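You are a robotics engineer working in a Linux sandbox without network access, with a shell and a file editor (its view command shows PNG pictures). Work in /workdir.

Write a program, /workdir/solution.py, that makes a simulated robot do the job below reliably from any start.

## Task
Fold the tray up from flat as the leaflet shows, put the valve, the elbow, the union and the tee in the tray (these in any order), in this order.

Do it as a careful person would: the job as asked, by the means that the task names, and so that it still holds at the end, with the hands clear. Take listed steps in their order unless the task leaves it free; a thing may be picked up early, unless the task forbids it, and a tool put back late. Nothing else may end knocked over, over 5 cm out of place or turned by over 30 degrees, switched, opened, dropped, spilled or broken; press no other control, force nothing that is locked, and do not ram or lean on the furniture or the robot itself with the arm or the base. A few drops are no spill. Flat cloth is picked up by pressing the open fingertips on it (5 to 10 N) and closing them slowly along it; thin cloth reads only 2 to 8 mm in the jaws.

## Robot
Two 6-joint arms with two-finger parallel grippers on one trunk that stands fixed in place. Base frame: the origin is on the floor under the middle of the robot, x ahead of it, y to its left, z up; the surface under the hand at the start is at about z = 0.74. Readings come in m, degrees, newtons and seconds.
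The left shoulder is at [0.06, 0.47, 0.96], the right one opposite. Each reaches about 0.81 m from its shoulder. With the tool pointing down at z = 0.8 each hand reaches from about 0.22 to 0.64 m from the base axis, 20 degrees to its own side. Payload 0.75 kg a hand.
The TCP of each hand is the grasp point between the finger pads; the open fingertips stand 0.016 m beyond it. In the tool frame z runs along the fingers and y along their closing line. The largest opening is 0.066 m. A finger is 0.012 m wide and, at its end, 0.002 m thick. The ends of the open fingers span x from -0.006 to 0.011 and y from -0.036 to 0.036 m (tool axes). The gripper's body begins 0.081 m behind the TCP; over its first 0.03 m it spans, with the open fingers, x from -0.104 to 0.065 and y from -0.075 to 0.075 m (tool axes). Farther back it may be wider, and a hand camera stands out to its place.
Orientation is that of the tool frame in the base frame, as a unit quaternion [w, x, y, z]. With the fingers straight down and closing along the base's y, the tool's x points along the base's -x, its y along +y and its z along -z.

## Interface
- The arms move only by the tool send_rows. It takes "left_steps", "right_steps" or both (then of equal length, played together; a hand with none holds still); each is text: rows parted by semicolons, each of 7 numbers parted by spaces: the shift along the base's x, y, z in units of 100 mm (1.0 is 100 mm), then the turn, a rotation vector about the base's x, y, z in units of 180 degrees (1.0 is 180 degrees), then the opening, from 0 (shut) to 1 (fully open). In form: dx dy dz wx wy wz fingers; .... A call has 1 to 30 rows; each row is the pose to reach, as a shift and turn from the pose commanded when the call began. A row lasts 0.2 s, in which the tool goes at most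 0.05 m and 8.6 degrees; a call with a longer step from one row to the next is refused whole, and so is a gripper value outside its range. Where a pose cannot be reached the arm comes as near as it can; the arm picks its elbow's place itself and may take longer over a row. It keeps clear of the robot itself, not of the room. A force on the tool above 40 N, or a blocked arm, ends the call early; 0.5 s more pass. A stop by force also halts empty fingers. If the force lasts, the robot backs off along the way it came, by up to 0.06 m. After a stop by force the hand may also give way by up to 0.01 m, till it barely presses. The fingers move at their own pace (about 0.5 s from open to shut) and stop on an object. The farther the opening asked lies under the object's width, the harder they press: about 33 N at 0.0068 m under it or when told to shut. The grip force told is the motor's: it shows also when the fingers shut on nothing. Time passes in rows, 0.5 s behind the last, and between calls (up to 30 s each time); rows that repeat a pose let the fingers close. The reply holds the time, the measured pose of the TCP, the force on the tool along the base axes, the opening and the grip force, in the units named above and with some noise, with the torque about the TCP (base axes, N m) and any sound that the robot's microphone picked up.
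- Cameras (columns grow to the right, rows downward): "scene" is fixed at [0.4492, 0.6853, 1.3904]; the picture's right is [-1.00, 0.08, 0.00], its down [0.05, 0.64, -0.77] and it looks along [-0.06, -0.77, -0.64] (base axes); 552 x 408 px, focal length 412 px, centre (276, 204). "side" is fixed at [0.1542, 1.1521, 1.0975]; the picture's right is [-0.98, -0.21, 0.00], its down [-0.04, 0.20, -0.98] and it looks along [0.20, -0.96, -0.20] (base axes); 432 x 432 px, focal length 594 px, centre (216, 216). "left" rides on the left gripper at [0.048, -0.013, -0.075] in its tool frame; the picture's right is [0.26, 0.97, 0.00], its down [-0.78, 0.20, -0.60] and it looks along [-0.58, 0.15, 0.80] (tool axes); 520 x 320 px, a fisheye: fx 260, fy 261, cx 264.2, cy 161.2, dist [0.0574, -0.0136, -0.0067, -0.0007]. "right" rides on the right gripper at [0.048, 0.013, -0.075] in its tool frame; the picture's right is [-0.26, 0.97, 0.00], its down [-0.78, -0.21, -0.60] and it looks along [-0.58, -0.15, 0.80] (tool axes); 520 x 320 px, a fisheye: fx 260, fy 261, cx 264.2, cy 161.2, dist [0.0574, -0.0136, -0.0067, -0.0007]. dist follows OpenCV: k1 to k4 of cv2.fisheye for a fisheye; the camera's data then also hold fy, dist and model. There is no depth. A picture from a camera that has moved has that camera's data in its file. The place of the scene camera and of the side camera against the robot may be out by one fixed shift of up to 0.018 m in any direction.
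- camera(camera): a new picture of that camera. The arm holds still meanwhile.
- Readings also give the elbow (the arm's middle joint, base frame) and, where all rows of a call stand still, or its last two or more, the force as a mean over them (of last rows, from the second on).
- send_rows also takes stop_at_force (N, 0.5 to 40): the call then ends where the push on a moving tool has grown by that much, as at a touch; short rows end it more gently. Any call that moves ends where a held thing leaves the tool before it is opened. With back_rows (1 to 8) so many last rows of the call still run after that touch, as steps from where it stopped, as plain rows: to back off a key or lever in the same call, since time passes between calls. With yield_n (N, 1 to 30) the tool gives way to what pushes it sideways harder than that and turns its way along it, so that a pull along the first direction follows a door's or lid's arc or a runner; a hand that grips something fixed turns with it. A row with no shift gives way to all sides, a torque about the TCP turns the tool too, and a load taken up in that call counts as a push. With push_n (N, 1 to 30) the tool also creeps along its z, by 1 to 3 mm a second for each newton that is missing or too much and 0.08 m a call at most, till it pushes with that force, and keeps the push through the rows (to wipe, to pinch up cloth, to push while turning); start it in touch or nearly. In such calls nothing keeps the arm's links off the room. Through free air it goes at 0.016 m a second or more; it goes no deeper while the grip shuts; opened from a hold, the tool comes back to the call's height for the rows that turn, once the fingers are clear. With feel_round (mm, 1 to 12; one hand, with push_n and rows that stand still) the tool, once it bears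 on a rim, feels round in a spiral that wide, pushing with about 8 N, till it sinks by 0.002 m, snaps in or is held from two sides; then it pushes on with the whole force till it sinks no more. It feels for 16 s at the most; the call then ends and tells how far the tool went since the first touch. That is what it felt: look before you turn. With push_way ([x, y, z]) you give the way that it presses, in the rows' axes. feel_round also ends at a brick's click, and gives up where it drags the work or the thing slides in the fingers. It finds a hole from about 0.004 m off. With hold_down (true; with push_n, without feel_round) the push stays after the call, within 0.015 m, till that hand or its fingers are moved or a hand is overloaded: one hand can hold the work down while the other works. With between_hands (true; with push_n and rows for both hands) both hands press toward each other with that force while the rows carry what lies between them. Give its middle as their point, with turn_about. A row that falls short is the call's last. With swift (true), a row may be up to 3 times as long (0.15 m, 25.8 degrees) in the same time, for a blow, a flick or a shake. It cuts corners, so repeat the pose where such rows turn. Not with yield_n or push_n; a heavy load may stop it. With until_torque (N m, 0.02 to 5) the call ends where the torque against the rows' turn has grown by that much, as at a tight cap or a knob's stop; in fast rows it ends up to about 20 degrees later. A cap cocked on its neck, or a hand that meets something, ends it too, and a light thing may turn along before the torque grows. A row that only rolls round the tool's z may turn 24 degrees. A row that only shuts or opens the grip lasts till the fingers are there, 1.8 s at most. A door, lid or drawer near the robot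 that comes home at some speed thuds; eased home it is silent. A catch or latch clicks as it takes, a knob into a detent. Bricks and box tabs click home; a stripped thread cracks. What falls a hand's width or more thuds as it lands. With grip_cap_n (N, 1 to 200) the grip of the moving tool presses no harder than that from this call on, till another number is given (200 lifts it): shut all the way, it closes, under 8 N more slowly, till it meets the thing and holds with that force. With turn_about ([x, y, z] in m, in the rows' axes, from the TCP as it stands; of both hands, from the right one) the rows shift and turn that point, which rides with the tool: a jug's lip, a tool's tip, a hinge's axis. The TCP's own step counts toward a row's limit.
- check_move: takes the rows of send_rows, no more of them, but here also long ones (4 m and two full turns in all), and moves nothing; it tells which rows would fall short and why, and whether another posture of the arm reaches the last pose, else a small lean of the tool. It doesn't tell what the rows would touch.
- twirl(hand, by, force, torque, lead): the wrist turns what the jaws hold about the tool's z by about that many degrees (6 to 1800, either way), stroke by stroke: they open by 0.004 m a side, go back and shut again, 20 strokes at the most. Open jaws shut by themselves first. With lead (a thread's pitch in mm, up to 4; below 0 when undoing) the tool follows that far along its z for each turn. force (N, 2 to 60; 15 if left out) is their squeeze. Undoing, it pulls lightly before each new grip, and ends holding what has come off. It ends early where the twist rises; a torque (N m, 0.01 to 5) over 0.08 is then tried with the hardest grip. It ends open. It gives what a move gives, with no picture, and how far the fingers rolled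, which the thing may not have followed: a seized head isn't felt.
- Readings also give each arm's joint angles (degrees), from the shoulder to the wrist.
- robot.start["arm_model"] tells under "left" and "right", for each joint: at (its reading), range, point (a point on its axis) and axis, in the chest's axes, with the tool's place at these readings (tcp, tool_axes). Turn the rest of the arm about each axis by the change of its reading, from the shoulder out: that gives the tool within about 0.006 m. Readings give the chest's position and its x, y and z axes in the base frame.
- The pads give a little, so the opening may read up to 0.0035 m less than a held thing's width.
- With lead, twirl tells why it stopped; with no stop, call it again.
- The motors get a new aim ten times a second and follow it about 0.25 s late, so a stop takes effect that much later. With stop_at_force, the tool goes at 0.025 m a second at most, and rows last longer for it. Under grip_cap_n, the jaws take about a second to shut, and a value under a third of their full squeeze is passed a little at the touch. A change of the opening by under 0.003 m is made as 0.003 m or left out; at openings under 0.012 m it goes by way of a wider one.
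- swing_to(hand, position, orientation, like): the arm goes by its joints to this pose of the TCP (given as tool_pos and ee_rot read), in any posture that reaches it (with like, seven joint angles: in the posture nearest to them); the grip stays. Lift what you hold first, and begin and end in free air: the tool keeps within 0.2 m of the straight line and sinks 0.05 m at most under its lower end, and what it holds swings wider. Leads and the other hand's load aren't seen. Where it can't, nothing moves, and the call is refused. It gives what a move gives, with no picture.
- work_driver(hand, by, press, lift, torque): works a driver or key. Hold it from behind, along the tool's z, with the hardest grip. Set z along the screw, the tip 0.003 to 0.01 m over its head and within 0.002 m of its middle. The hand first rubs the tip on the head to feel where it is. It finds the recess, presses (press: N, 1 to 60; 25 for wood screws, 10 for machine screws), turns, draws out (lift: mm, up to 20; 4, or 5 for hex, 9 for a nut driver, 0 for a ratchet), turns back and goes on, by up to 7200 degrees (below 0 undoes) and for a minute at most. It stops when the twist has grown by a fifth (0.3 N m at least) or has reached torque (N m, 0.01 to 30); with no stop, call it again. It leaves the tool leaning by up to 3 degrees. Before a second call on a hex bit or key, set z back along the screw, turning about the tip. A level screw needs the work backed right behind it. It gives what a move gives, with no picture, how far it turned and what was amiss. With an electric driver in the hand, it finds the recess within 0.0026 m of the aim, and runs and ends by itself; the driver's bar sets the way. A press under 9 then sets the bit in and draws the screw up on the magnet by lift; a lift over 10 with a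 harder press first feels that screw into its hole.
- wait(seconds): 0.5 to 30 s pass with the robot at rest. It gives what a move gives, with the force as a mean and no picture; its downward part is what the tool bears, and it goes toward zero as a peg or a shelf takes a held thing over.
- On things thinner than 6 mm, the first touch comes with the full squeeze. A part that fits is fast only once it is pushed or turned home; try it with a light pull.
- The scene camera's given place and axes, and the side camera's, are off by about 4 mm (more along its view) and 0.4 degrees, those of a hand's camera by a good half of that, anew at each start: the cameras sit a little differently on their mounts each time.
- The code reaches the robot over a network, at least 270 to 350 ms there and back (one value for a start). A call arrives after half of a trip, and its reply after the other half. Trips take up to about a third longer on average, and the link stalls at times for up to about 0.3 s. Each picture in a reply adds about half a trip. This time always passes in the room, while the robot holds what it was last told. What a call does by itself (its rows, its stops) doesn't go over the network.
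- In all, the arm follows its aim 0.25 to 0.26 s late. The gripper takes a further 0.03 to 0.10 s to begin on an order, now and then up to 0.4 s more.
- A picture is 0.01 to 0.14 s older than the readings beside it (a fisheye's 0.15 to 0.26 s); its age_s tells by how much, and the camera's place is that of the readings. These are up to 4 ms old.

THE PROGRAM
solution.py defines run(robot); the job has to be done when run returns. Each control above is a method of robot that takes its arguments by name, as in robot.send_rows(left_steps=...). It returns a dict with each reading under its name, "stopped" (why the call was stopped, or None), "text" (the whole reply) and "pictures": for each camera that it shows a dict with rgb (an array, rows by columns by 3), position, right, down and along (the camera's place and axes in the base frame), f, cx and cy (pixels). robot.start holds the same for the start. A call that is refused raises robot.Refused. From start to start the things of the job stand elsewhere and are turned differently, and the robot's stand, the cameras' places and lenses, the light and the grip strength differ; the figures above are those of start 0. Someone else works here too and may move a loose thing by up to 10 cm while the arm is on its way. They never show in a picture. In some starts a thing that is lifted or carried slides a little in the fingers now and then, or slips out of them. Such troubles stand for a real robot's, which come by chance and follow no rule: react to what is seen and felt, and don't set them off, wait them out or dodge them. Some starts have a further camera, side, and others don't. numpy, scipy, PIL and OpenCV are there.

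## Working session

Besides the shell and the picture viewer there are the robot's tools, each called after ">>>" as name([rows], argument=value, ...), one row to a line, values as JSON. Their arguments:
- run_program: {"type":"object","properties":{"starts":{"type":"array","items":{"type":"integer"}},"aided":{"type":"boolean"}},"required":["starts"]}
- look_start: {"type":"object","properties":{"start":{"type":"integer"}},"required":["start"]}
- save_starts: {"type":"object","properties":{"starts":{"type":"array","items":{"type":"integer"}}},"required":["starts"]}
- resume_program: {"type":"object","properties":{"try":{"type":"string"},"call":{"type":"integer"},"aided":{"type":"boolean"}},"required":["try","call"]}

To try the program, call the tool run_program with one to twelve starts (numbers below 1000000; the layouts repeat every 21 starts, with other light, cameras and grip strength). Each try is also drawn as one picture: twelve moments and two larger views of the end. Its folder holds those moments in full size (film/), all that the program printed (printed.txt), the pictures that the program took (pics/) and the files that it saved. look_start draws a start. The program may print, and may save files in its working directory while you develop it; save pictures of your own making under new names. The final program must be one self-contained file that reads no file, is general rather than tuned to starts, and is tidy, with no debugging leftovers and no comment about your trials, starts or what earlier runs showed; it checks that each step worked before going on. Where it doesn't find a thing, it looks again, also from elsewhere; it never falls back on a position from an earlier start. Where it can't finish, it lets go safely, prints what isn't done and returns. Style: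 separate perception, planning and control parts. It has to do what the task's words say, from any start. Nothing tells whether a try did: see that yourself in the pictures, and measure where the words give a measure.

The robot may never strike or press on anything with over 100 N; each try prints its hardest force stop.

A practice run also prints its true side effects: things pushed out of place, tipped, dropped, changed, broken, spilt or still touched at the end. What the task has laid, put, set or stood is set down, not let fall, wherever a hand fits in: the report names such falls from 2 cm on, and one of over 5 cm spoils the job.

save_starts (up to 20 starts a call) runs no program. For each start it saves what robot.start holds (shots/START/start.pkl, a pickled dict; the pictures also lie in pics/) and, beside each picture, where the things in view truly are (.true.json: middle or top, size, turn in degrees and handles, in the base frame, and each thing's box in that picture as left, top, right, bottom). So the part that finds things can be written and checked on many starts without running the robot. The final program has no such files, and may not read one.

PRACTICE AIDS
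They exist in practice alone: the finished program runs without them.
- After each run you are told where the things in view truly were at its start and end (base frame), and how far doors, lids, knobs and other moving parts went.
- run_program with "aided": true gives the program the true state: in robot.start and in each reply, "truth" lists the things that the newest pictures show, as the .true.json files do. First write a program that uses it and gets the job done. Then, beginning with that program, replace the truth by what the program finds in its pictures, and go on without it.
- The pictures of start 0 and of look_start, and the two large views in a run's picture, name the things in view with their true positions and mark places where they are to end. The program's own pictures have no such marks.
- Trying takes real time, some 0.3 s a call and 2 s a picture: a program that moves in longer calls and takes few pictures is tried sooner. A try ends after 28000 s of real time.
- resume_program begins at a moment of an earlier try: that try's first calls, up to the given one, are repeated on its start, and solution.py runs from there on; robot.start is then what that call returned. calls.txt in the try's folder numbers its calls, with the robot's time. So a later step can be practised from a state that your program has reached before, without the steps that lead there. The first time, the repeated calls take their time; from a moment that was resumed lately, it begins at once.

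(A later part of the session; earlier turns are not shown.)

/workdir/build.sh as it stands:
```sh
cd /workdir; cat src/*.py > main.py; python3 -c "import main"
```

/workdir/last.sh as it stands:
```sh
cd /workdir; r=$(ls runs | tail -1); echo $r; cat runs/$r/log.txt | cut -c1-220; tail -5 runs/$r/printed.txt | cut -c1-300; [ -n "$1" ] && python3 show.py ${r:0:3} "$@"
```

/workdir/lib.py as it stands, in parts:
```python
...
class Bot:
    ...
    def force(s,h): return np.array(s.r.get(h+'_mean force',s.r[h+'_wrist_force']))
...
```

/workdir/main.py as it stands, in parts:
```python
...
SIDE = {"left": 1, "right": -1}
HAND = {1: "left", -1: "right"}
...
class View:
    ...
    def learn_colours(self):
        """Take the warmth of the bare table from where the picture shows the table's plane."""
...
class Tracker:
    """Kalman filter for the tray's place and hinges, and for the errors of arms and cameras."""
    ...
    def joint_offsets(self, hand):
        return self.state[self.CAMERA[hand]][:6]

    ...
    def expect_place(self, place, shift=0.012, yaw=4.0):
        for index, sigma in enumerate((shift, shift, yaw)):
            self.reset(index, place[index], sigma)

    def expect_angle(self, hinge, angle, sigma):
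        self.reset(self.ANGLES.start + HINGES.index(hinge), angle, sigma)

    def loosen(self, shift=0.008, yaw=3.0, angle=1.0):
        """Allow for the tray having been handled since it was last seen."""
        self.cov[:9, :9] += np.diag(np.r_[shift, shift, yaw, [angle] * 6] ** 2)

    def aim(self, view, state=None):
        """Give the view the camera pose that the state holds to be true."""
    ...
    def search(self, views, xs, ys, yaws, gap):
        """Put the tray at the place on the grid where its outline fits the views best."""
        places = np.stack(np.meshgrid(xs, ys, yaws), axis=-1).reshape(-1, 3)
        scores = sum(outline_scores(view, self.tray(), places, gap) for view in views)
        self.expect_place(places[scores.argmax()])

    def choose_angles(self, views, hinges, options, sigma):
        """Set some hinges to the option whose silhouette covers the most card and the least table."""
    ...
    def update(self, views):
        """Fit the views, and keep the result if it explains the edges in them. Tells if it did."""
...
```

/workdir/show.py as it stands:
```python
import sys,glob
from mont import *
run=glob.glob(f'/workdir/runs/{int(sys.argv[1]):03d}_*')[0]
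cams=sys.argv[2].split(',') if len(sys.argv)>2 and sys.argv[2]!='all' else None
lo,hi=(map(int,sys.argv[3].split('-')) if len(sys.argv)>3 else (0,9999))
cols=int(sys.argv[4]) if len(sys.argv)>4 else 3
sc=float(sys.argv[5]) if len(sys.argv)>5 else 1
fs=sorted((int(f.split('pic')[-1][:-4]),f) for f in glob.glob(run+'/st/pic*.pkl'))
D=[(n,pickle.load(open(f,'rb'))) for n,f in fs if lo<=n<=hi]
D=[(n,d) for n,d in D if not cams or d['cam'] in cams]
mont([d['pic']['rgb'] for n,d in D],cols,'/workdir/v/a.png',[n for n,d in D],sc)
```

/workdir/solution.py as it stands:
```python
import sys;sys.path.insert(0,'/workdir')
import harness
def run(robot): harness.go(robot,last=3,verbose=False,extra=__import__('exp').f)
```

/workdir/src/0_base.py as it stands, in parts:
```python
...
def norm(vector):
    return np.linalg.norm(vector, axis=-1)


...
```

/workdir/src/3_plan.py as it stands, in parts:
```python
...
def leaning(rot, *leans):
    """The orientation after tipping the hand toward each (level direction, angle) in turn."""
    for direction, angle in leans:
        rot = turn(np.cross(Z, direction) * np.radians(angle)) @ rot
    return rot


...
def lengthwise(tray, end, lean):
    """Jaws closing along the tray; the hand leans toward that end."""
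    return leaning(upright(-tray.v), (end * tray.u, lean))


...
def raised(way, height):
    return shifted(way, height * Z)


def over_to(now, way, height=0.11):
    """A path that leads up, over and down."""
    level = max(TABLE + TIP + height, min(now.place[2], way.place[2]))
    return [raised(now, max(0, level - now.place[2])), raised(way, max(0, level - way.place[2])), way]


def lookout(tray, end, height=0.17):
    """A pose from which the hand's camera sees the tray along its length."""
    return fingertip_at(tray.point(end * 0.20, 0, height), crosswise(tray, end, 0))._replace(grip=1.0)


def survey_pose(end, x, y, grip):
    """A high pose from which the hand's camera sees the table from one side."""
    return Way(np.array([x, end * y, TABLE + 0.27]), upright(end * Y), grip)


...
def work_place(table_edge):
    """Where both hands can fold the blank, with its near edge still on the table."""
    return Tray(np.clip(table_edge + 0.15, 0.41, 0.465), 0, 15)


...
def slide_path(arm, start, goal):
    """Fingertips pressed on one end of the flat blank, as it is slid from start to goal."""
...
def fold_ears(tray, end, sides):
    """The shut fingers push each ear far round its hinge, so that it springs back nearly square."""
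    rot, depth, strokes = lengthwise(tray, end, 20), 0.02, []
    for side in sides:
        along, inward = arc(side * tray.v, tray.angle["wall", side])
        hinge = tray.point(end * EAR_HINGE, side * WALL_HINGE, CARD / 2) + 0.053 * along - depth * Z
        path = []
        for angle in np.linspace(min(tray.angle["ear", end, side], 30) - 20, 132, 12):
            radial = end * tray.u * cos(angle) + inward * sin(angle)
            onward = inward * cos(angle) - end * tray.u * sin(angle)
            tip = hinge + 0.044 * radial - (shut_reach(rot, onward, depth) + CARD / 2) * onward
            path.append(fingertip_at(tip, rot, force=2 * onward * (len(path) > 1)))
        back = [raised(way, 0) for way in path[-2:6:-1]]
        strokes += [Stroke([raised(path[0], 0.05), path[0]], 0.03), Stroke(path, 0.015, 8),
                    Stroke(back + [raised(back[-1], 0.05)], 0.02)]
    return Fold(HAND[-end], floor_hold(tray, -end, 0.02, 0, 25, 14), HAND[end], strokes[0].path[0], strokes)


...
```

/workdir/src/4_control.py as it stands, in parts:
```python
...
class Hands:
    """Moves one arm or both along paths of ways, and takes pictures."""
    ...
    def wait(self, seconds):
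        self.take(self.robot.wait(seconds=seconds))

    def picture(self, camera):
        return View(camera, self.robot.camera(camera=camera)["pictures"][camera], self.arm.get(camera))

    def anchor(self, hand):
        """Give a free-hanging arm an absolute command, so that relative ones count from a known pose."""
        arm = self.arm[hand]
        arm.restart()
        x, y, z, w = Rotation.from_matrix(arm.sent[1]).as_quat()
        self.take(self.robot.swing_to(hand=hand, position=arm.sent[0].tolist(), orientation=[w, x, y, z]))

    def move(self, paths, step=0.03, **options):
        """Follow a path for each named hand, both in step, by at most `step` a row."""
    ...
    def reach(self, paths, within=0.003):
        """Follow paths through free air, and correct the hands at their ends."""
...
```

```bash
cd /workdir; cat src_v1/5_job.py; cat harness.py; cat dev.sh; cat reach.py
```

```text
# ======================================================================================
# The job
# ======================================================================================

class Job:
    def __init__(self, robot):
        self.hands, self.tracker = Hands(robot), Tracker()

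    # ---------------------------------------------------------------- looking

    def views(self, *cameras):
        views = [self.hands.picture(camera) for camera in cameras]
        for view in views:
            self.tracker.aim(view)
            view.learn_colours()
        return views

    def fit(self, views):
        good = self.tracker.update(views)
        for hand, arm in self.hands.arm.items():
            arm.offsets = self.tracker.joint_offsets(hand).copy()
        return good

    def above(self, hand, way, height=0.11):
        """A path to a way that leads up, over and down."""
        now = self.hands.arm[hand].goal
        level = max(TABLE + height + TIP, min(now.place[2], way.place[2]))
        return [raised(now, max(0, level - now.place[2])), raised(way, max(0, level - way.place[2])), way]

    def stand_back(self):
        tray = self.tracker.tray()
        self.hands.move({hand: self.above(hand, lookout(tray, end)) for hand, end in SIDE.items()})

    def find_blank(self):
        for hand in SIDE:
            self.hands.anchor(hand)
        self.hands.move({hand: [raised(lookout(Tray(0.40, end * 0.05, 0), end), 0.08)] for hand, end in SIDE.items()})
        views = self.views("left", "right", "scene")
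        self.tracker.search(views, np.arange(0.28, 0.58, 0.015), np.arange(-0.27, 0.27, 0.015), np.arange(-90, 90, 5), 0.016)
        print("found", self.fit(views))

    def look(self, hinges=(), options=(), sigma=6):
        self.stand_back()
        self.tracker.loosen()
        views = self.views("left", "right")
        if hinges:
            self.fit(views)
            self.tracker.loosen(0.003, 1)
            self.tracker.choose_angles(views, hinges, options, sigma)
        if not self.fit(views):
            print("lost")

    # ---------------------------------------------------------------- folding

    def place_blank(self):
        goal = Tray(0.41, 0, 15)
        for _ in range(3):
            tray = self.tracker.tray()
            if norm(tray.middle - goal.middle) < 0.015 and abs(tray.yaw - goal.yaw) < 4:
                return
            paths = {hand: drag_path(tray, goal, end) for hand, end in SIDE.items()}
            self.hands.reach({hand: self.above(hand, raised(path[0], 0.015)) for hand, path in paths.items()})
            self.hands.move({hand: [raised(path[0], 0)] + path + [raised(path[-1], 0), raised(path[-1], 0.02)]
                             for hand, path in paths.items()}, step=0.01)
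            self.tracker.expect_place([*goal.middle[:2], goal.yaw])
            self.look()

    def hold_down(self, holder, hold, worker, ready):
        self.hands.reach({holder: self.above(holder, raised(hold, 0.015)), worker: self.above(worker, ready)})
        self.hands.move({holder: [raised(hold, 0), hold._replace(force=-12 * Z)]}, step=0.012)
        more = np.clip(norm(hold.force) + 9 - self.hands.arm[holder].force[2], 0, 16)
        self.hands.move({holder: [hold._replace(force=-(12 + more) * Z)]}, step=0.012)

    def let_go(self, holder):
        hold = self.hands.arm[holder].goal
        self.hands.move({holder: [raised(hold, 0), raised(hold, 0.025)]}, step=0.008)

    def crease_wall(self, side):
        """Hold one long wall flat and lift the blank by its other edge, so that the crease gives."""
        tray = self.tracker.tray()
        holder, worker, outward = HAND[side], HAND[-side], -side * tray.v
        hold = fingertip_at(tray.point(side * 0.005, side * 0.09, CARD), crosswise(tray, side, 35, side * 10), force=-21 * Z)
        angles = np.arange(0, 51, 5)
        lean, roll = (0, 20) if side > 0 else (25, 12)
        rots = [crosswise(tray, -side, lean, -side * (roll - 0.4 * angle)) for angle in angles]
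        radius = 2 * WALL_HINGE + WALL * cos(tray.angle["wall", -side])
        path = edge_arc(tray.point(-side * 0.005, side * WALL_HINGE, 0), outward, radius, angles, rots, [11 if side > 0 else 8] * len(angles), 0.4)
        beside = path[0]._replace(place=path[0].place + 0.008 * outward, force=-3 * Z)
        self.hold_down(holder, hold, worker, raised(beside, 0.015))
        self.hands.move({worker: [raised(beside, 0), beside, path[0]._replace(force=path[0].force - 3 * Z)]}, step=0.008)
        self.hands.move({worker: path}, step=0.008)
        back = path[5]._replace(force=path[5].force / 2)
        self.hands.move({worker: [path[8], back, back._replace(place=back.place + 0.025 * outward, force=NO_FORCE)]}, step=0.01)
        self.let_go(holder)
        self.look([("wall", side)], [[angle] for angle in range(0, 41, 5)])

    def raise_wall(self, side, last=131):
        tray = self.tracker.tray()
        worker, holder, outward = HAND[side], HAND[-side], side * tray.v
        hold = fingertip_at(tray.point(-side * 0.015, -side * 0.005, CARD), lengthwise(tray, -side, 30), force=-21 * Z)
        first = tray.angle["wall", side]
        rot = crosswise(tray, side, 28, side * 12)
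        hinge, path = tray.point(side * 0.025, side * WALL_HINGE, CARD / 2), []
        depth = min(0.016, WALL * sin(first) - 0.002)
        for angle in np.linspace(first, last, 14):
            radial = outward * cos(angle) + Z * sin(angle)
            onward = Z * cos(angle) - outward * sin(angle)
            pad = -Z * cos(16) - outward * sin(16) if angle < 74 else -radial
            force = 5 * min(1, (angle - first) / 20) * onward - 7 * np.clip((75 - angle) / 40, 0, 1) * radial
            path.append(fingertip_at(hinge + WALL * radial - CARD * onward + depth * pad - 0.003 * Z * (angle < 74), rot, outward, force))
        beside = fingertip_at(tray.point(side * 0.025, side * (WALL_HINGE + WALL + 0.01), 0.002), rot, outward)
        self.hold_down(holder, hold, worker, raised(beside, 0.015))
        self.hands.move({worker: [beside] + path[:5]}, step=0.008)
        self.hands.move({worker: path[5:]}, step=0.012)
        self.hands.wait(15)
        self.hands.move({worker: [raised(path[9], 0), fingertip_at(tray.point(side * 0.025, side * 0.105, 0.05), rot, outward)]}, step=0.012)
        self.let_go(holder)
        self.look([("wall", side)], [[angle] for angle in range(0, 111, 5)])

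    def fold_ears(self, end, last=130):
        tray = self.tracker.tray()
        worker, holder = HAND[end], HAND[-end]
        hold = fingertip_at(tray.point(-end * 0.02, 0, CARD), lengthwise(tray, -end, 25), force=-12 * Z)
        paths = [ear_arc(tray, end, side, np.linspace(tray.angle["ear", end, side] - 20, last, 12)) for side in (1, -1)]
        self.hold_down(holder, hold, worker, paths[0][0])
        for path in paths:
            if path is not paths[0]:
                self.hands.reach({worker: self.above(worker, path[0], 0.08)})
            self.hands.move({worker: path[:6]}, step=0.015)
            self.hands.move({worker: path[6:]}, step=0.015)
            self.hands.wait(5)
            self.hands.move({worker: [raised(way, 0) for way in path[-2:5:-1]]}, step=0.015)
        self.let_go(holder)
        self.look([("ear", end, 1), ("ear", end, -1)], [[a, b] for a in range(0, 121, 15) for b in range(0, 121, 15)], 8)

    def crease_flap(self, end):
        tray = self.tracker.tray()
        worker, holder, outward = HAND[end], HAND[-end], end * tray.u
        hold = fingertip_at(tray.point(-end * 0.04, 0, CARD), lengthwise(tray, -end, 20), force=-21 * Z)
        angles = np.r_[0, 2, 5, 10:66:5]
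        rots = [lengthwise(tray, end, 22 + 0.1 * angle) for angle in angles]
        path = edge_arc(tray.point(end * 0.171, 0, 0), outward, 0.059, angles, rots, 14 - angles / 10, 0.05)
        beside = path[0]._replace(place=path[0].place + 0.008 * outward, force=-2 * Z)
        self.hold_down(holder, hold, worker, raised(beside, 0.015))
        self.hands.move({worker: [raised(beside, 0), beside, path[0]._replace(force=path[0].force - 3 * Z)]}, step=0.008)
        self.hands.move({worker: path}, step=0.004)
        self.hands.wait(3)
        self.hands.move({worker: [raised(path[-1], 0.03)]}, step=0.012)
        self.let_go(holder)
        self.look([("outer", end), ("top", end), ("inner", end)], [[a, b, b] for a in (0, 10) for b in range(0, 25, 4)])

    def raise_flap(self, end):
        tray = self.tracker.tray()
        worker, holder, outward = HAND[end], HAND[-end], end * tray.u
        hold = fingertip_at(tray.point(-end * 0.04, 0, CARD), lengthwise(tray, -end, 20), force=-21 * Z)
        rot = lengthwise(tray, end, 28)
        first = sum(tray.angle[part, end] for part in ("outer", "top", "inner"))
        if first < 10:
            raise Trouble("flat")
        hinge, path = tray.point(end * 0.171, 0, 0.002), []
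        depth = min(0.016, 0.059 * sin(first) - 0.002)
        for angle in np.linspace(first, 66, 6):
            radial = outward * cos(angle) + Z * sin(angle)
            pad = -Z * cos(24) - outward * sin(24)
            path.append(fingertip_at(hinge + 0.059 * radial + depth * pad - 0.002 * Z, rot, outward, -6 * radial))
        beside = fingertip_at(tray.point(end * 0.24, 0, 0.002), rot, outward)
        self.hold_down(holder, hold, worker, raised(beside, 0.015))
        self.hands.move({worker: [beside] + path}, step=0.008)
        pull = flap_pull(tray, end)
        self.hands.move({worker: [pull[0]] * 4}, step=0.008)
        print("opening", self.hands.arm[worker].opening)
        self.hands.move({worker: pull[:5]}, step=0.01)
        self.hands.move({worker: pull[5:]}, step=0.01)
        self.hands.wait(5)
        loose = pull[4]._replace(force=NO_FORCE)
        self.hands.move({worker: [loose, loose._replace(grip=1.0), raised(loose._replace(grip=1.0), 0.05)]})
        self.let_go(holder)
        self.look([("outer", end), ("top", end), ("inner", end)], [[a, b, b] for a in range(0, 91, 10) for b in range(0, 41, 8)])

    def roll_flap(self, end):
        tray = self.tracker.tray()
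        worker, holder, outward = HAND[end], HAND[-end], end * tray.u
        hold = fingertip_at(tray.point(-end * 0.04, 0, CARD), lengthwise(tray, -end, 20), force=-21 * Z)

        if tray.angle["outer", end] < 25:
            raise Trouble("low")

        curl, path = flap_roll(tray, end, CURL_PATH), flap_roll(tray, end, ROLL_PATH)
        self.hold_down(holder, hold, worker, raised(curl[0], 0.06))
        self.hands.move({worker: curl[:2]})
        self.hands.move({worker: curl[2:]}, step=0.012)
        self.hands.wait(8)
        self.hands.move({worker: [raised(way, 0) for way in curl[-2:1:-1]] + path[:1]}, step=0.02)
        for way in path[1:]:
            self.hands.move({worker: [way]}, step=0.006)
        self.hands.move({worker: [path[-1]] * 4}, step=0.006)
        self.hands.wait(1)
        print("opening", self.hands.arm[worker].opening)
        loose = path[-1]._replace(grip=0.6)
        self.hands.move({worker: [loose] * 3 + [raised(loose, 0.07)]})
        self.let_go(holder)
        self.look([("outer", end), ("top", end), ("inner", end)], [[90, 90, 90]] + [[a, b, b] for a in range(30, 91, 10) for b in range(0, 71, 10)])

    def steps(self):
        return [self.find_blank, self.place_blank, lambda: self.crease_wall(1), lambda: self.crease_wall(-1),
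                lambda: self.raise_wall(1), lambda: self.raise_wall(-1), lambda: self.fold_ears(1), lambda: self.fold_ears(-1),
                lambda: self.crease_flap(1), lambda: self.raise_flap(1), lambda: self.roll_flap(1), lambda: self.crease_flap(-1), lambda: self.raise_flap(-1), lambda: self.roll_flap(-1)]


def run(robot):
    for step in Job(robot).steps():
        step()
"dev harness: logs calls, saves pictures and checkpoints; not part of the final program"
import sys,os,pickle,traceback,time,numpy as np,cv2
import main as M
np.set_printoptions(precision=4,suppress=True,linewidth=220)
class Proxy:
    def __init__(s,robot,n=0): s.r=robot;s.start=robot.start;s.Refused=robot.Refused;s.n=n;s.truth={};s.seen=[];s.yaw=0;s.t=0;s.tr(robot.start)
    def tr(s,r):
        for t in r.get('truth',[]): s.truth[t['name']]=t
        s.seen=[t['name'] for t in r.get('truth',[])];s.t=r.get('time',getattr(s,'t',0))
    def __getattr__(s,k):
        f=getattr(s.r,k)
        def g(**kw):
            try: r=f(**kw)
            except s.Refused as e: print('   !! refused',k,str(e)[:200]);raise
            s.n+=1;s.tr(r);s.last=r
            for l in r['text'].split('\n'):
                if l and not l.startswith(('left_','right_','time','chest','left joints','right joints')) and k!='camera': print('   !!',s.n,l[:200])
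            return r
        return g
    def tray(s):
        "true tray as M.Tray (angles known for seen parts only)"
        T=s.truth
        if 'tray' not in T: return None
        t=T['tray'];yaw=t['yaw']
        for n in('tray front wall','tray back wall'):
            if n in s.seen and t['tilt']<3: ax=T[n]['axis'];yaw=np.degrees(np.arctan2(ax[1],ax[0]))
        ref=getattr(s,'yaw',0);y=(yaw-90-ref+90)%180-90+ref;e=1 if abs((t['yaw']-90-y+180)%360-180)<90 else -1
        tr=M.Tray(*t['centre'][:2],y);E={'right':e,'left':-e};S={'front':e,'back':-e};tr.known=[]
        for n,x in T.items():
            if 'now' not in x: continue
            w=n.split()[1:]
            k=('wall',S[w[0]]) if w[0] in S else ('ear',E[w[0]],S[w[1]]) if w[-1]=='ear' else ('top',E[w[0]]) if w[-1]=='top' else (w[1],E[w[0]])
            tr.angle[k]=x['now']
            if n in s.seen: tr.known.append(k)
        tr.tilt=t['tilt'];return tr
def fmt(t):
    a=['%.0f'%t.angle[k]+('' if k in getattr(t,'known',M.HINGES) else '?') for k in M.HINGES]
    return '(%.0f %.0f %.1f%s) W %s E %s L %s R %s'%(t.middle[0]*1e3,t.middle[1]*1e3,t.yaw,' t%d'%t.tilt if getattr(t,'tilt',0) else '',' '.join(a[:2]),' '.join(a[2:6]),' '.join(a[6:9]),' '.join(a[9:]))
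def overlay(view,tray):
    im=view.rgb.copy();rim=tray.rim()
    for q in view.project(rim.points[rim.plain]): cv2.circle(im,tuple(np.round(q).astype(int)),0,(0,0,255),-1)
    return im
def go(robot,resume=None,first=0,last=99,verbose=True,extra=None):
    sys.stdout=open('log.txt','w',buffering=1);os.makedirs('st',exist_ok=True)
    P=Proxy(robot)
    if resume:
        import glob
        job,P.n,P.truth=pickle.load(open(glob.glob(f'/workdir/runs/{resume}*/st/ck{first}.pkl')[0],'rb'));job.hands.robot=P;P.tr(robot.start)
    else: job=M.Job(P)
    move,pic,upd=M.Hands.move,M.Hands.picture,M.Tracker.update
    def move2(self,paths,*a,**kw):
        try: move(self,paths,*a,**kw)
        finally:
          if verbose:
            o=f'[{P.n}]';est=job.tracker.tray()
            for h in paths:
                A=self.arm[h];p,R=A.pose();e=np.array([est.u,est.v,M.Z])@(p-A.goal.place)*1e3
                o+=' %s e=%s/%.1f'%(h[0],np.round(e).astype(int),np.degrees(M.norm(M.turn_vector(R@A.goal.rot.T))))
                if M.norm(A.goal.force)>0 or M.norm(e)>8:o+=' F=%s'%np.round(np.array([est.u,est.v,M.Z])@P.last[h+'_wrist_force']).astype(int)
            t=P.tray();print(o,fmt(t) if t else '')
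    def pic2(self,cam):
        v=pic(self,cam);v.n=P.n;pickle.dump(dict(view=v,cam=cam,pic={'rgb':v.rgb},truth=P.truth,seen=P.seen,tray=P.tray(),state=job.tracker.state,cov=job.tracker.cov) if 0 else dict(cam=cam,pic=P.last['pictures'][cam],mount=v.mount,truth=P.truth,seen=P.seen,tray=P.tray(),state=job.tracker.state,cov=job.tracker.cov),open(f'st/pic{P.n}.pkl','wb'));return v
    def upd2(self,views,*a,**kw):
        s0,c0=self.state.copy(),self.cov.copy()
        g=upd(self,views,*a,**kw);P.yaw=self.tray().yaw;t=P.tray()
        pickle.dump(dict(state=s0,cov=c0,pics=[v.n for v in views],after=self.state.copy(),good=g),open(f'st/fit{P.n}.pkl','wb'))
        for v in views: cv2.imwrite(f'st/ov{v.n}.png',overlay(v,self.tray())[...,::-1])
        print(f'[{P.n}] FIT',g,self.matched,self.visible,fmt(self.tray()),'\n      true',fmt(t) if t else '');return g
    M.Hands.move,M.Hands.picture,M.Tracker.update=move2,pic2,upd2
    try:
        for i,step in enumerate(job.steps()):
            if i<first:continue
            job.hands.robot=None;pickle.dump((job,P.n,P.truth),open(f'st/ck{i}.pkl','wb'));job.hands.robot=P
            print(f'== step {i} at call {P.n} t={P.t}')
            if i>last:break
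            step()
        else:
            job.hands.robot=None;pickle.dump((job,P.n,P.truth),open(f'st/ck{i+1}.pkl','wb'));job.hands.robot=P;print(f'== step {i+1} at call {P.n} t={P.t}')
        if extra: extra(job,P)
    except Exception: traceback.print_exc(file=sys.stdout)
    finally: M.Hands.move,M.Hands.picture,M.Tracker.update=move,pic,upd
# usage: ./dev.sh "args of harness.go"
cd /workdir; sh build.sh; cat > solution.py <<EOF
import sys;sys.path.insert(0,'/workdir')
import harness
def run(robot): harness.go(robot,$1)
EOF
import pickle,numpy as np,sys
from main import *
st=pickle.load(open('shots/0/start.pkl','rb'))
def check(fold):
    out=[]
    for hand,ways in((fold.holder,[raised(fold.hold,0.11),fold.hold]),(fold.worker,[raised(fold.ready,max(0,TABLE+.126-fold.ready.place[2])),fold.ready]+[w for s in fold.strokes for w in s.path])):
        A=Arm(hand,st);q=A.q;m=99;j=None
        for i,w in enumerate(ways):
            q,miss=A.chain.inverse(w.place,w.rot,q)
            J=A.chain.forward(q)[2];qq=q+A.GIVE*(J[:3].T@w.force)
            mar=np.degrees(np.minimum(qq-A.chain.limits[:,0],A.chain.limits[:,1]-qq))
            v=-miss*1e3 if miss>1e-3 else mar.min()
            if v<m:m,j=v,(mar.argmin(),i)
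        out.append('%s %4.0f j%d@%-2d'%(hand[0],m,*j))
    return ' '.join(out)
def T(x,y,yaw,**k):
    t=Tray(x,y,yaw)
    for h in HINGES: t.angle[h]=k.get(h[0],0)
    return t
for x,y,yaw in[(0.395,0.01,11),(0.41,0,15),(0.425,-0.01,19),(0.465,0,15),(0.475,-0.01,11),(0.475,0.01,19)]:
    print(x,y,yaw)
    for name,f in[('cw',lambda s:crease_wall(T(x,y,yaw,wall=0 if s>0 else 15),s)),('rw',lambda s:raise_wall(T(x,y,yaw,wall=15),s)),('ear',lambda s:fold_ears(T(x,y,yaw,wall=87,ear=-15),s,(1,-1))),('cf',lambda s:crease_flap(T(x,y,yaw),s)),('rf',lambda s:raise_flap(T(x,y,yaw,inner=25),s)),('roll',lambda s:roll_flap(T(x,y,yaw),s))]:
        print('  %-4s'%name,check(f(1)),'|',check(f(-1)))
```

```bash
cd /workdir; cat > src/5_job.py <<'EOF'

# ======================================================================================
# The job
# ======================================================================================

def flap(end):
    return [("outer", end), ("top", end), ("inner", end)]


class Job:
    def __init__(self, robot):
        self.hands, self.tracker = Hands(robot), Tracker()
        self.table_edge = 0.25

    @property
    def tray(self):
        return self.tracker.tray()

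    # ---------------------------------------------------------------- looking

    def views(self, *cameras):
        views = [self.hands.picture(camera) for camera in cameras]
        for view in views:
            self.tracker.aim(view)
            view.learn_colours()
        return views

    def fit(self, views):
        good = self.tracker.update(views)
        for hand, arm in self.hands.arm.items():
            arm.offsets = self.tracker.joint_offsets(hand).copy()
        return good

    def routes(self, ways):
        return {hand: over_to(self.hands.arm[hand].goal, way) for hand, way in ways.items()}

    def find_blank(self):
        for hand in SIDE:
            self.hands.anchor(hand)
        self.hands.move({hand: [survey_pose(end, 0.40, 0.25, 1.0)] for hand, end in SIDE.items()})
        views = self.views("left", "right", "scene")
        self.tracker.search(views, np.arange(0.28, 0.58, 0.015), np.arange(-0.27, 0.27, 0.015), np.arange(-90, 90, 5), 0.016)
        print("found", self.fit(views))

    def look(self, hinges=(), options=(), sigma=6):
        self.hands.move(self.routes({hand: lookout(self.tray, end) for hand, end in SIDE.items()}))
        self.tracker.loosen()
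        views = self.views("left", "right")
        if hinges:
            self.tracker.choose_angles(views, hinges, options, sigma)
        if not self.fit(views):
            print("lost")

    # ---------------------------------------------------------------- folding

    def place_blank(self):
        goal = work_place(self.table_edge)
        for _ in range(3):
            tray = self.tray
            if norm(tray.middle - goal.middle) < 0.015 and abs(tray.yaw - goal.yaw) < 4:
                return
            paths = {hand: slide_path(arm, tray, goal) for hand, arm in self.hands.arm.items()}
            self.hands.reach(self.routes({hand: raised(path[0], 0.015) for hand, path in paths.items()}))
            self.hands.move({hand: [raised(path[0], 0)] + path + [raised(path[-1], 0), raised(path[-1], 0.02)]
                             for hand, path in paths.items()}, step=0.01)
            self.tracker.expect_place([*goal.middle[:2], goal.yaw])
            self.look()

    def perform(self, fold):
        hands, hold = self.hands, fold.hold
        hands.reach(self.routes({fold.holder: raised(hold, 0.015), fold.worker: fold.ready}))
        hands.move({fold.holder: [raised(hold, 0), hold._replace(force=-12 * Z)]}, step=0.012)
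        more = np.clip(norm(hold.force) + 9 - hands.arm[fold.holder].force[2], 0, 16)
        hands.move({fold.holder: [hold._replace(force=-(12 + more) * Z)]}, step=0.012)
        for stroke in fold.strokes:
            hands.move({fold.worker: stroke.path}, stroke.step)
            if stroke.dwell:
                hands.wait(stroke.dwell)
        hands.move({fold.holder: [raised(hold, 0), raised(hold, 0.025)]}, step=0.008)

    def crease_wall(self, side):
        self.perform(crease_wall(self.tray, side))
        self.look([("wall", side)], [[angle] for angle in range(0, 41, 5)])

    def raise_wall(self, side):
        self.perform(raise_wall(self.tray, side))
        for end in HAND:
            self.tracker.expect_angle(("ear", end, side), -10, 10)
        self.look([("wall", side)], [[angle] for angle in range(0, 111, 5)])

    def fold_ears(self, end):
        self.perform(fold_ears(self.tray, end, (1, -1)))
        for side in (1, -1):
            self.tracker.expect_angle(("ear", end, side), 82, 6)
        self.look()

    def crease_flap(self, end):
        self.perform(crease_flap(self.tray, end))
        self.look(flap(end), [[a, b, b] for a in (0, 10) for b in range(0, 25, 4)])

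    def raise_flap(self, end):
        self.perform(raise_flap(self.tray, end))
        self.look(flap(end), [[a, b, b] for a in range(0, 91, 10) for b in range(0, 41, 8)])

    def roll_flap(self, end):
        self.perform(roll_flap(self.tray, end))
        self.look(flap(end), [[90, 90, 90]] + [[a, b, b] for a in range(30, 91, 10) for b in range(0, 71, 10)])

    def steps(self):
        return [self.find_blank, self.place_blank, lambda: self.crease_wall(1), lambda: self.crease_wall(-1),
                lambda: self.raise_wall(1), lambda: self.raise_wall(-1), lambda: self.fold_ears(1), lambda: self.fold_ears(-1),
                lambda: self.crease_flap(1), lambda: self.raise_flap(1), lambda: self.roll_flap(1), lambda: self.crease_flap(-1), lambda: self.raise_flap(-1), lambda: self.roll_flap(-1)]


def run(robot):
    for step in Job(robot).steps():
        step()
EOF
python3 - <<'EOF'
import re
s=open('/workdir/src/3_plan.py').read()
s=s.replace("""    rot, depth, strokes = lengthwise(tray, end, 20), 0.02, []
""","""    rot, depth, strokes = leaning(lengthwise(tray, end, 20), (-tray.v, 0 if end > 0 else 10)), 0.02, []
""")
s=s.replace("""np.linspace(min(tray.angle["ear", end, side], 30) - 20, 132, 12)""","""np.linspace(min(tray.angle["ear", end, side] - 15, 10), 132, 12)""")
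open('/workdir/src/3_plan.py','w').write(s)
EOF
sh build.sh; python3 reach.py
```

```text
0.395 0.01 11
  cw   l   12 j1@1  r   21 j1@17 | r   30 j1@1  l    9 j1@3 
  rw   r   19 j1@1  l   13 j1@2  | l   24 j1@1  r   30 j1@14
  ear  r   18 j1@1  l   31 j1@3  | l   25 j1@1  r   17 j1@3 
  cf   r   19 j1@1  l   46 j1@4  | l   26 j1@1  r   33 j1@4 
  rf   r   19 j1@1  l   38 j1@21 | l   26 j1@1  r   31 j1@21
  roll r   19 j1@1  l   30 j1@10 | l   26 j1@1  r   23 j1@10
0.41 0 15
  cw   l   11 j1@1  r   21 j1@17 | r   29 j1@1  l    7 j1@3 
  rw   r   17 j1@1  l   12 j1@2  | l   22 j1@1  r   29 j1@14
  ear  r   17 j1@1  l   30 j1@3  | l   23 j1@1  r   11 j1@3 
  cf   r   17 j1@1  l   45 j1@4  | l   23 j1@1  r   29 j1@4 
  rf   r   17 j1@1  l   36 j1@21 | l   23 j1@1  r   29 j1@21
  roll r   17 j1@1  l   28 j1@10 | l   23 j1@1  r   21 j1@10
0.425 -0.01 19
  cw   l   10 j1@1  r   21 j1@17 | r   29 j1@1  l    5 j1@3 
  rw   r   15 j1@1  l   11 j1@2  | l   20 j1@1  r   27 j1@14
  ear  r   14 j1@1  l   30 j1@3  | l   21 j1@1  r    2 j1@3 
  cf   r   14 j1@1  l   45 j1@4  | l   21 j1@1  r   25 j1@4 
  rf   r   14 j1@1  l   33 j1@21 | l   21 j1@1  r   25 j1@2 
  roll r   14 j1@1  l   25 j1@10 | l   21 j1@1  r   19 j1@10
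0.465 0 15
  cw   l   -0 j1@1  r -122 j1@20 | r   25 j1@1  l -174 j1@3 
  rw   r    9 j1@1  l  -37 j1@2  | l   15 j1@1  r   22 j1@14
  ear  r    8 j1@1  l   22 j1@3  | l   17 j1@1  r -140 j1@4 
  cf   r    8 j1@1  l   40 j1@4  | l   17 j1@1  r   21 j1@4 
  rf   r    8 j1@1  l   28 j1@21 | l   17 j1@1  r   18 j1@21
  roll r    8 j1@1  l   21 j1@10 | l   17 j1@1  r   12 j1@10
0.475 -0.01 11
  cw   l -178 j1@1  r -121 j1@20 | r   25 j1@1  l -184 j1@2 
  rw   r   11 j1@1  l -163 j1@2  | l   12 j1@1  r   23 j1@14
  ear  r    9 j1@1  l   16 j1@3  | l   13 j1@1  r  -85 j1@1 
  cf   r    9 j1@1  l   36 j1@4  | l   13 j1@1  r   24 j1@4 
  rf   r    9 j1@1  l   24 j1@21 | l   13 j1@1  r   20 j1@21
  roll r    9 j1@1  l   17 j1@10 | l   13 j1@1  r   13 j1@10
0.475 0.01 19
  cw   l    2 j1@1  r  -21 j1@17 | r   22 j1@1  l  -88 j1@1 
  rw   r    4 j1@1  l    2 j1@2  | l   16 j1@1  r   18 j1@14
  ear  r    1 j1@1  l   24 j1@3  | l   17 j1@1  r -318 j1@22
  cf   r    1 j1@1  l   41 j1@4  | l   18 j1@1  r   15 j1@4 
  rf   r    1 j1@1  l   29 j1@21 | l   18 j1@1  r   10 j1@21
  roll r    1 j1@1  l   21 j1@10 | l   18 j1@1  r    5 j1@10
```

View /workdir/start0/pics/000_scene.png

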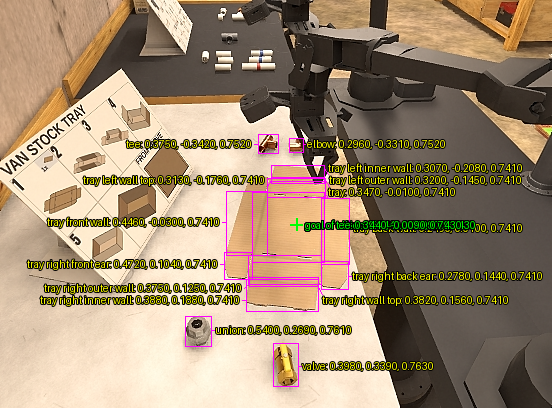

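```bash
cd /workdir; sh dev.sh "last=10"
```

```text
(no output)
```

>>> run_program(starts=[0], aided=true)

```text
start 0: the program ran to its end; ended at 17 s after 10 calls; force stops 1, the hardest at 44 N; side effects: van tray right side is still touched; van tray left side is still touched; picture: runs/036_start0/film.png
truly, at the start (base frame, m): tray middle [0.347, -0.01, 0.741], turned 78.0 degrees; valve middle [0.398, 0.339, 0.763], turned 95.0 degrees; tray inside top [0.344, -0.009, 0.743], turned 78.0 degrees; elbow middle [0.296, -0.331, 0.752], turned -92.0 degrees; union middle [0.54, 0.269, 0.761], turned 174.0 degrees; tee middle [0.375, -0.342, 0.752], turned 66.0 degrees; tray right outer wall middle [0.375, 0.125, 0.741], turned to 0.0 degrees (shut 90.0, open 0.0); tray right wall top middle [0.382, 0.156, 0.741], turned to 0.0 degrees (shut 90.0, open 0.0); tray right back ear middle [0.278, 0.144, 0.741], turned to 0.0 degrees (shut 90.0, open 0.0); tray right inner wall middle [0.388, 0.188, 0.741], turned to 0.0 degrees (shut 90.0, open 0.0); tray back wall middle [0.249, 0.01, 0.741], turned to -0.0 degrees (shut 90.0, open 0.0); tray right front ear middle [0.472, 0.104, 0.741], turned to 0.0 degrees (shut 90.0, open 0.0); tray front wall middle [0.446, -0.03, 0.741], turned to 0.0 degrees (shut 90.0, open 0.0); tray left outer wall middle [0.32, -0.145, 0.741], turned to 0.0 degrees (shut 90.0, open 0.0); tray left wall top middle [0.313, -0.176, 0.741], turned to 0.0 degrees (shut 90.0, open 0.0); tray left inner wall middle [0.307, -0.208, 0.741], turned to 0.0 degrees (shut 90.0, open 0.0)
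truly, at the end (base frame, m): tray middle [0.351, -0.008, 0.741], turned 79.0 degrees; valve middle [0.398, 0.339, 0.763], turned 95.0 degrees; tray inside top [0.347, -0.008, 0.743], turned 79.0 degrees; elbow middle [0.296, -0.331, 0.752], turned -92.0 degrees; union middle [0.54, 0.269, 0.761], turned 174.0 degrees; tee middle [0.375, -0.342, 0.752], turned 66.0 degrees; tray left outer wall middle [0.325, -0.143, 0.741], turned to -0.0 degrees (shut 90.0, open 0.0); tray right outer wall middle [0.378, 0.127, 0.741], turned to -0.0 degrees (shut 90.0, open 0.0); tray left wall top middle [0.319, -0.175, 0.742], turned to 0.3 degrees (shut 90.0, open 0.0); tray right wall top middle [0.384, 0.158, 0.741], turned to 0.1 degrees (shut 90.0, open 0.0); tray left inner wall middle [0.312, -0.206, 0.742], turned to 0.0 degrees (shut 90.0, open 0.0); tray right inner wall middle [0.39, 0.19, 0.742], turned to -0.0 degrees (shut 90.0, open 0.0); tray right back ear middle [0.28, 0.145, 0.742], turned to 0.0 degrees (shut 90.0, open 0.0); tray left back ear middle [0.227, -0.124, 0.742], turned to 0.0 degrees (shut 90.0, open 0.0); tray left front ear middle [0.422, -0.162, 0.742], turned to 0.0 degrees (shut 90.0, open 0.0); tray right front ear middle [0.475, 0.107, 0.742], turned to 0.0 degrees (shut 90.0, open 0.0)
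truly, parts that move: tray right outer wall turns from 90 (shut) to 0 (open) degrees: 0 at the start, 0 to 0 on the way, -0 at the end; tray right wall top turns from 90 (shut) to 0 (open) degrees: 0 at the start, 0 to 0.1 on the way, 0.1 at the end; tray right back ear turns from 90 (shut) to 0 (open) degrees: 0 at the start, 0 to 0 on the way, 0 at the end; tray right inner wall turns from 90 (shut) to 0 (open) degrees: 0 at the start, 0 to 0 on the way, -0 at the end; tray back wall turns from 90 (shut) to 0 (open) degrees: -0 at the start, -0 to -0 on the way, -0 at the end; tray right front ear turns from 90 (shut) to 0 (open) degrees: 0 at the start, 0 to 0 on the way, 0 at the end; tray front wall turns from 90 (shut) to 0 (open) degrees: 0 at the start, 0 to 0 on the way, 0 at the end; tray left outer wall turns from 90 (shut) to 0 (open) degrees: 0 at the start, 0 to 0 on the way, -0 at the end
```

```bash
cd /workdir; ./last.sh
```

```text
036_start0
== step 0 at call 0 t=0.0
[3] l e=[ 0 -1 -1]/0.1 r e=[1 0 3]/0.4 (347 -10 -12.0) W 0? -0? E 0 0 0 0 L 0 0 0 R 0 0 0
[6] FIT True 334 343 (347 -11 -11.9) W -0 -0 E -0 0 0 0 L -0 -0 -0 R -0 -0 -0 
      true (347 -10 -12.0) W 0? -0? E 0 0 0 0 L 0 0 0 R 0 0 0
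found True
== step 1 at call 6 t=5.7
[7] l e=[ 1 -2 -2]/0.7 r e=[-3 -2 -3]/0.6 (347 -10 -12.0) W 0? -0? E 0 0 0 0 L 0 0 0 R 0 0 0
[8] l e=[ 0 -1 -1]/0.3 r e=[2 0 2]/0.5 (347 -10 -12.0) W 0? -0? E 0 0 0 0 L 0 0 0 R 0 0 0
[9] r e=[-1 -1 -1]/0.5 (347 -10 -12.0) W 0? -0? E 0 0 0 0 L 0 0 0 R 0 0 0
   !! 10 stops so far: 1, the hardest at 44 N
   !! 10 stopped in row 7 (right hand): the force on the tool passed its limit at 44 N (the readings are from after the stop); the commanded pose is now the measured one
[10] l e=[0 0 0]/0.0 r e=[0 0 0]/0.0 (351 -8 -11.0) W 0? -0? E 0 0 0 0 L -0 0 -0 R -0 0 0
Traceback (most recent call last):
  File "/workdir/harness.py", line 76, in go
    step()
    ~~~~^^
  File "/workdir/main.py", line 1014, in place_blank
    self.hands.move({hand: [raised(path[0], 0)] + path + [raised(path[-1], 0), raised(path[-1], 0.02)]
    ~~~~~~~~~~~~~~~^^^^^^^^^^^^^^^^^^^^^^^^^^^^^^^^^^^^^^^^^^^^^^^^^^^^^^^^^^^^^^^^^^^^^^^^^^^^^^^^^^^
  File "/workdir/harness.py", line 52, in move2
    try: move(self,paths,*a,**kw)
         ~~~~^^^^^^^^^^^^^^^^^^^^
  File "/workdir/main.py", line 907, in move
    self.send(rows, **options)
    ~~~~~~~~~^^^^^^^^^^^^^^^^^
  File "/workdir/main.py", line 924, in send
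    raise Trouble(f"a move ended early: {reply['stopped'] or 'out of reach'}")
main.Trouble: a move ended early: stopped in row 7 (right hand): the force on the tool passed its limit at 44 N (the readings are from after the stop); the commanded pose is now the measured one
```

View /workdir/runs/036_start0/film.png

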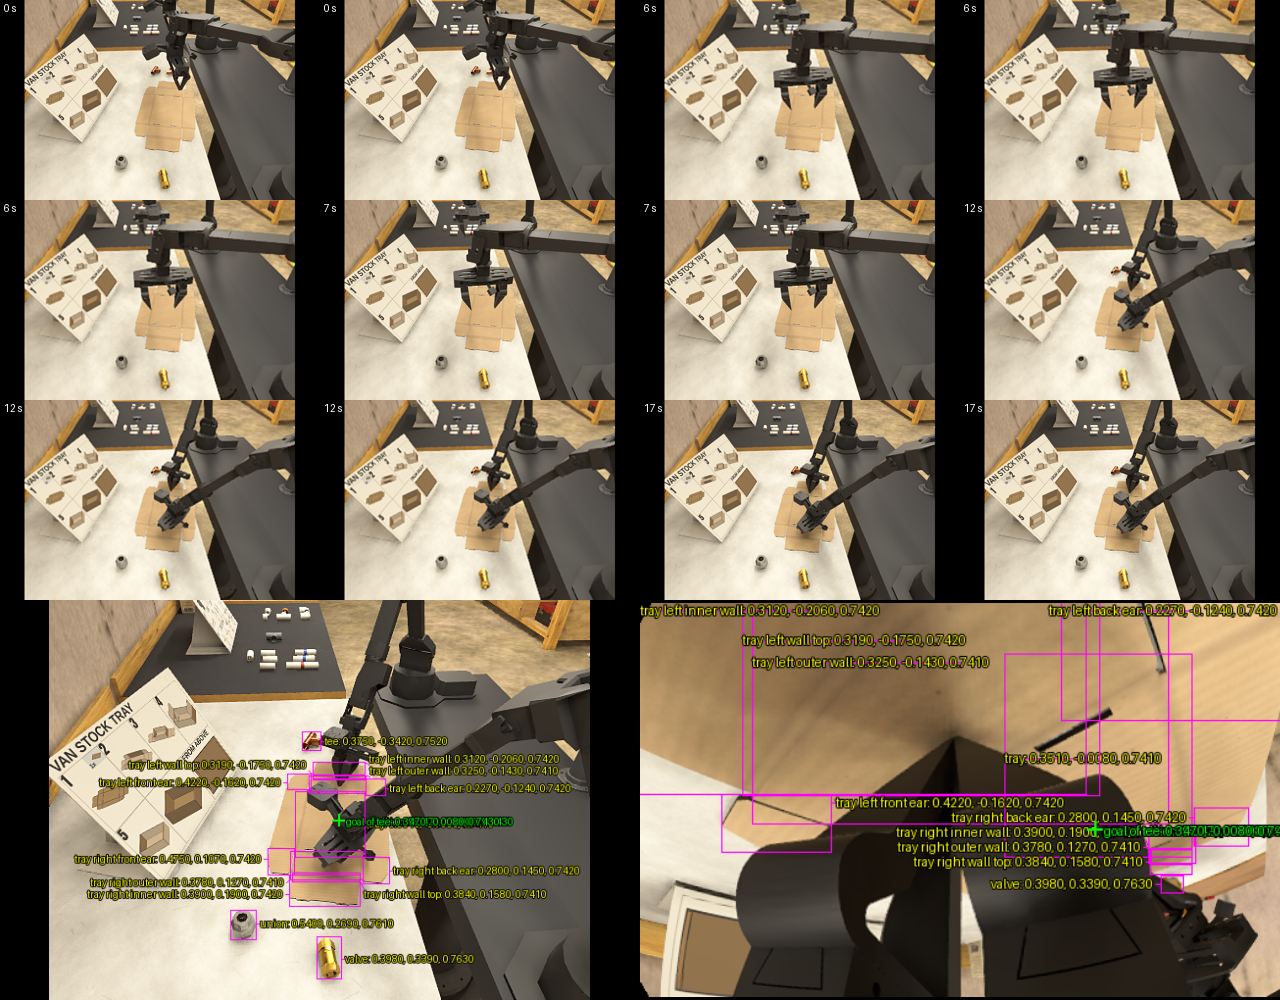

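```bash
cd /workdir; cat runs/036_start0/calls.txt | cut -c1-400 | tail -5; grep -n "def drag_path" -A14 src_v1/3_plan.py; ls runs/036_start0 runs/036_start0/film
```

```text
6 6.9 s camera
7 12.4 s send_rows
8 13.5 s send_rows
9 14.5 s send_rows
10 16.8 s send_rows
50:def drag_path(start, goal, end):
51-    """Pressed fingertips at one end of the flat blank, as it is slid from start to goal."""
52-    path = []
53-    for share in np.linspace(0, 1, 7):
54-        x, y, _ = start.middle + share * (goal.middle - start.middle)
55-        tray = Tray(x, y, start.yaw + share * (goal.yaw - start.yaw))
56-        rot = leaning(upright(end * Y), (unit(end * Y - X), 25))
57-        path.append(fingertip_at(tray.point(end * 0.125, 0, CARD), rot, force=-7 * Z))
58-    return path
59-
60-
61-def edge_arc(hinge, outward, radius, angles, rots, squeezes, torque):
62-    """A finger that follows a card edge round a hinge, pressing toward the hinge as it goes."""
63-    path = []
64-    for angle, rot, squeeze in zip(angles, rots, squeezes):
runs/036_start0:
calls.txt
film
film.png
log.txt
pics
printed.txt
solution.py
st

runs/036_start0/film:
00_0s.png
01_0s.png
02_6s.png
03_6s.png
04_6s.png
05_7s.png
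06_7s.png
07_12s.png
08_12s.png
09_12s.png
10_17s.png
11_17s.png
```

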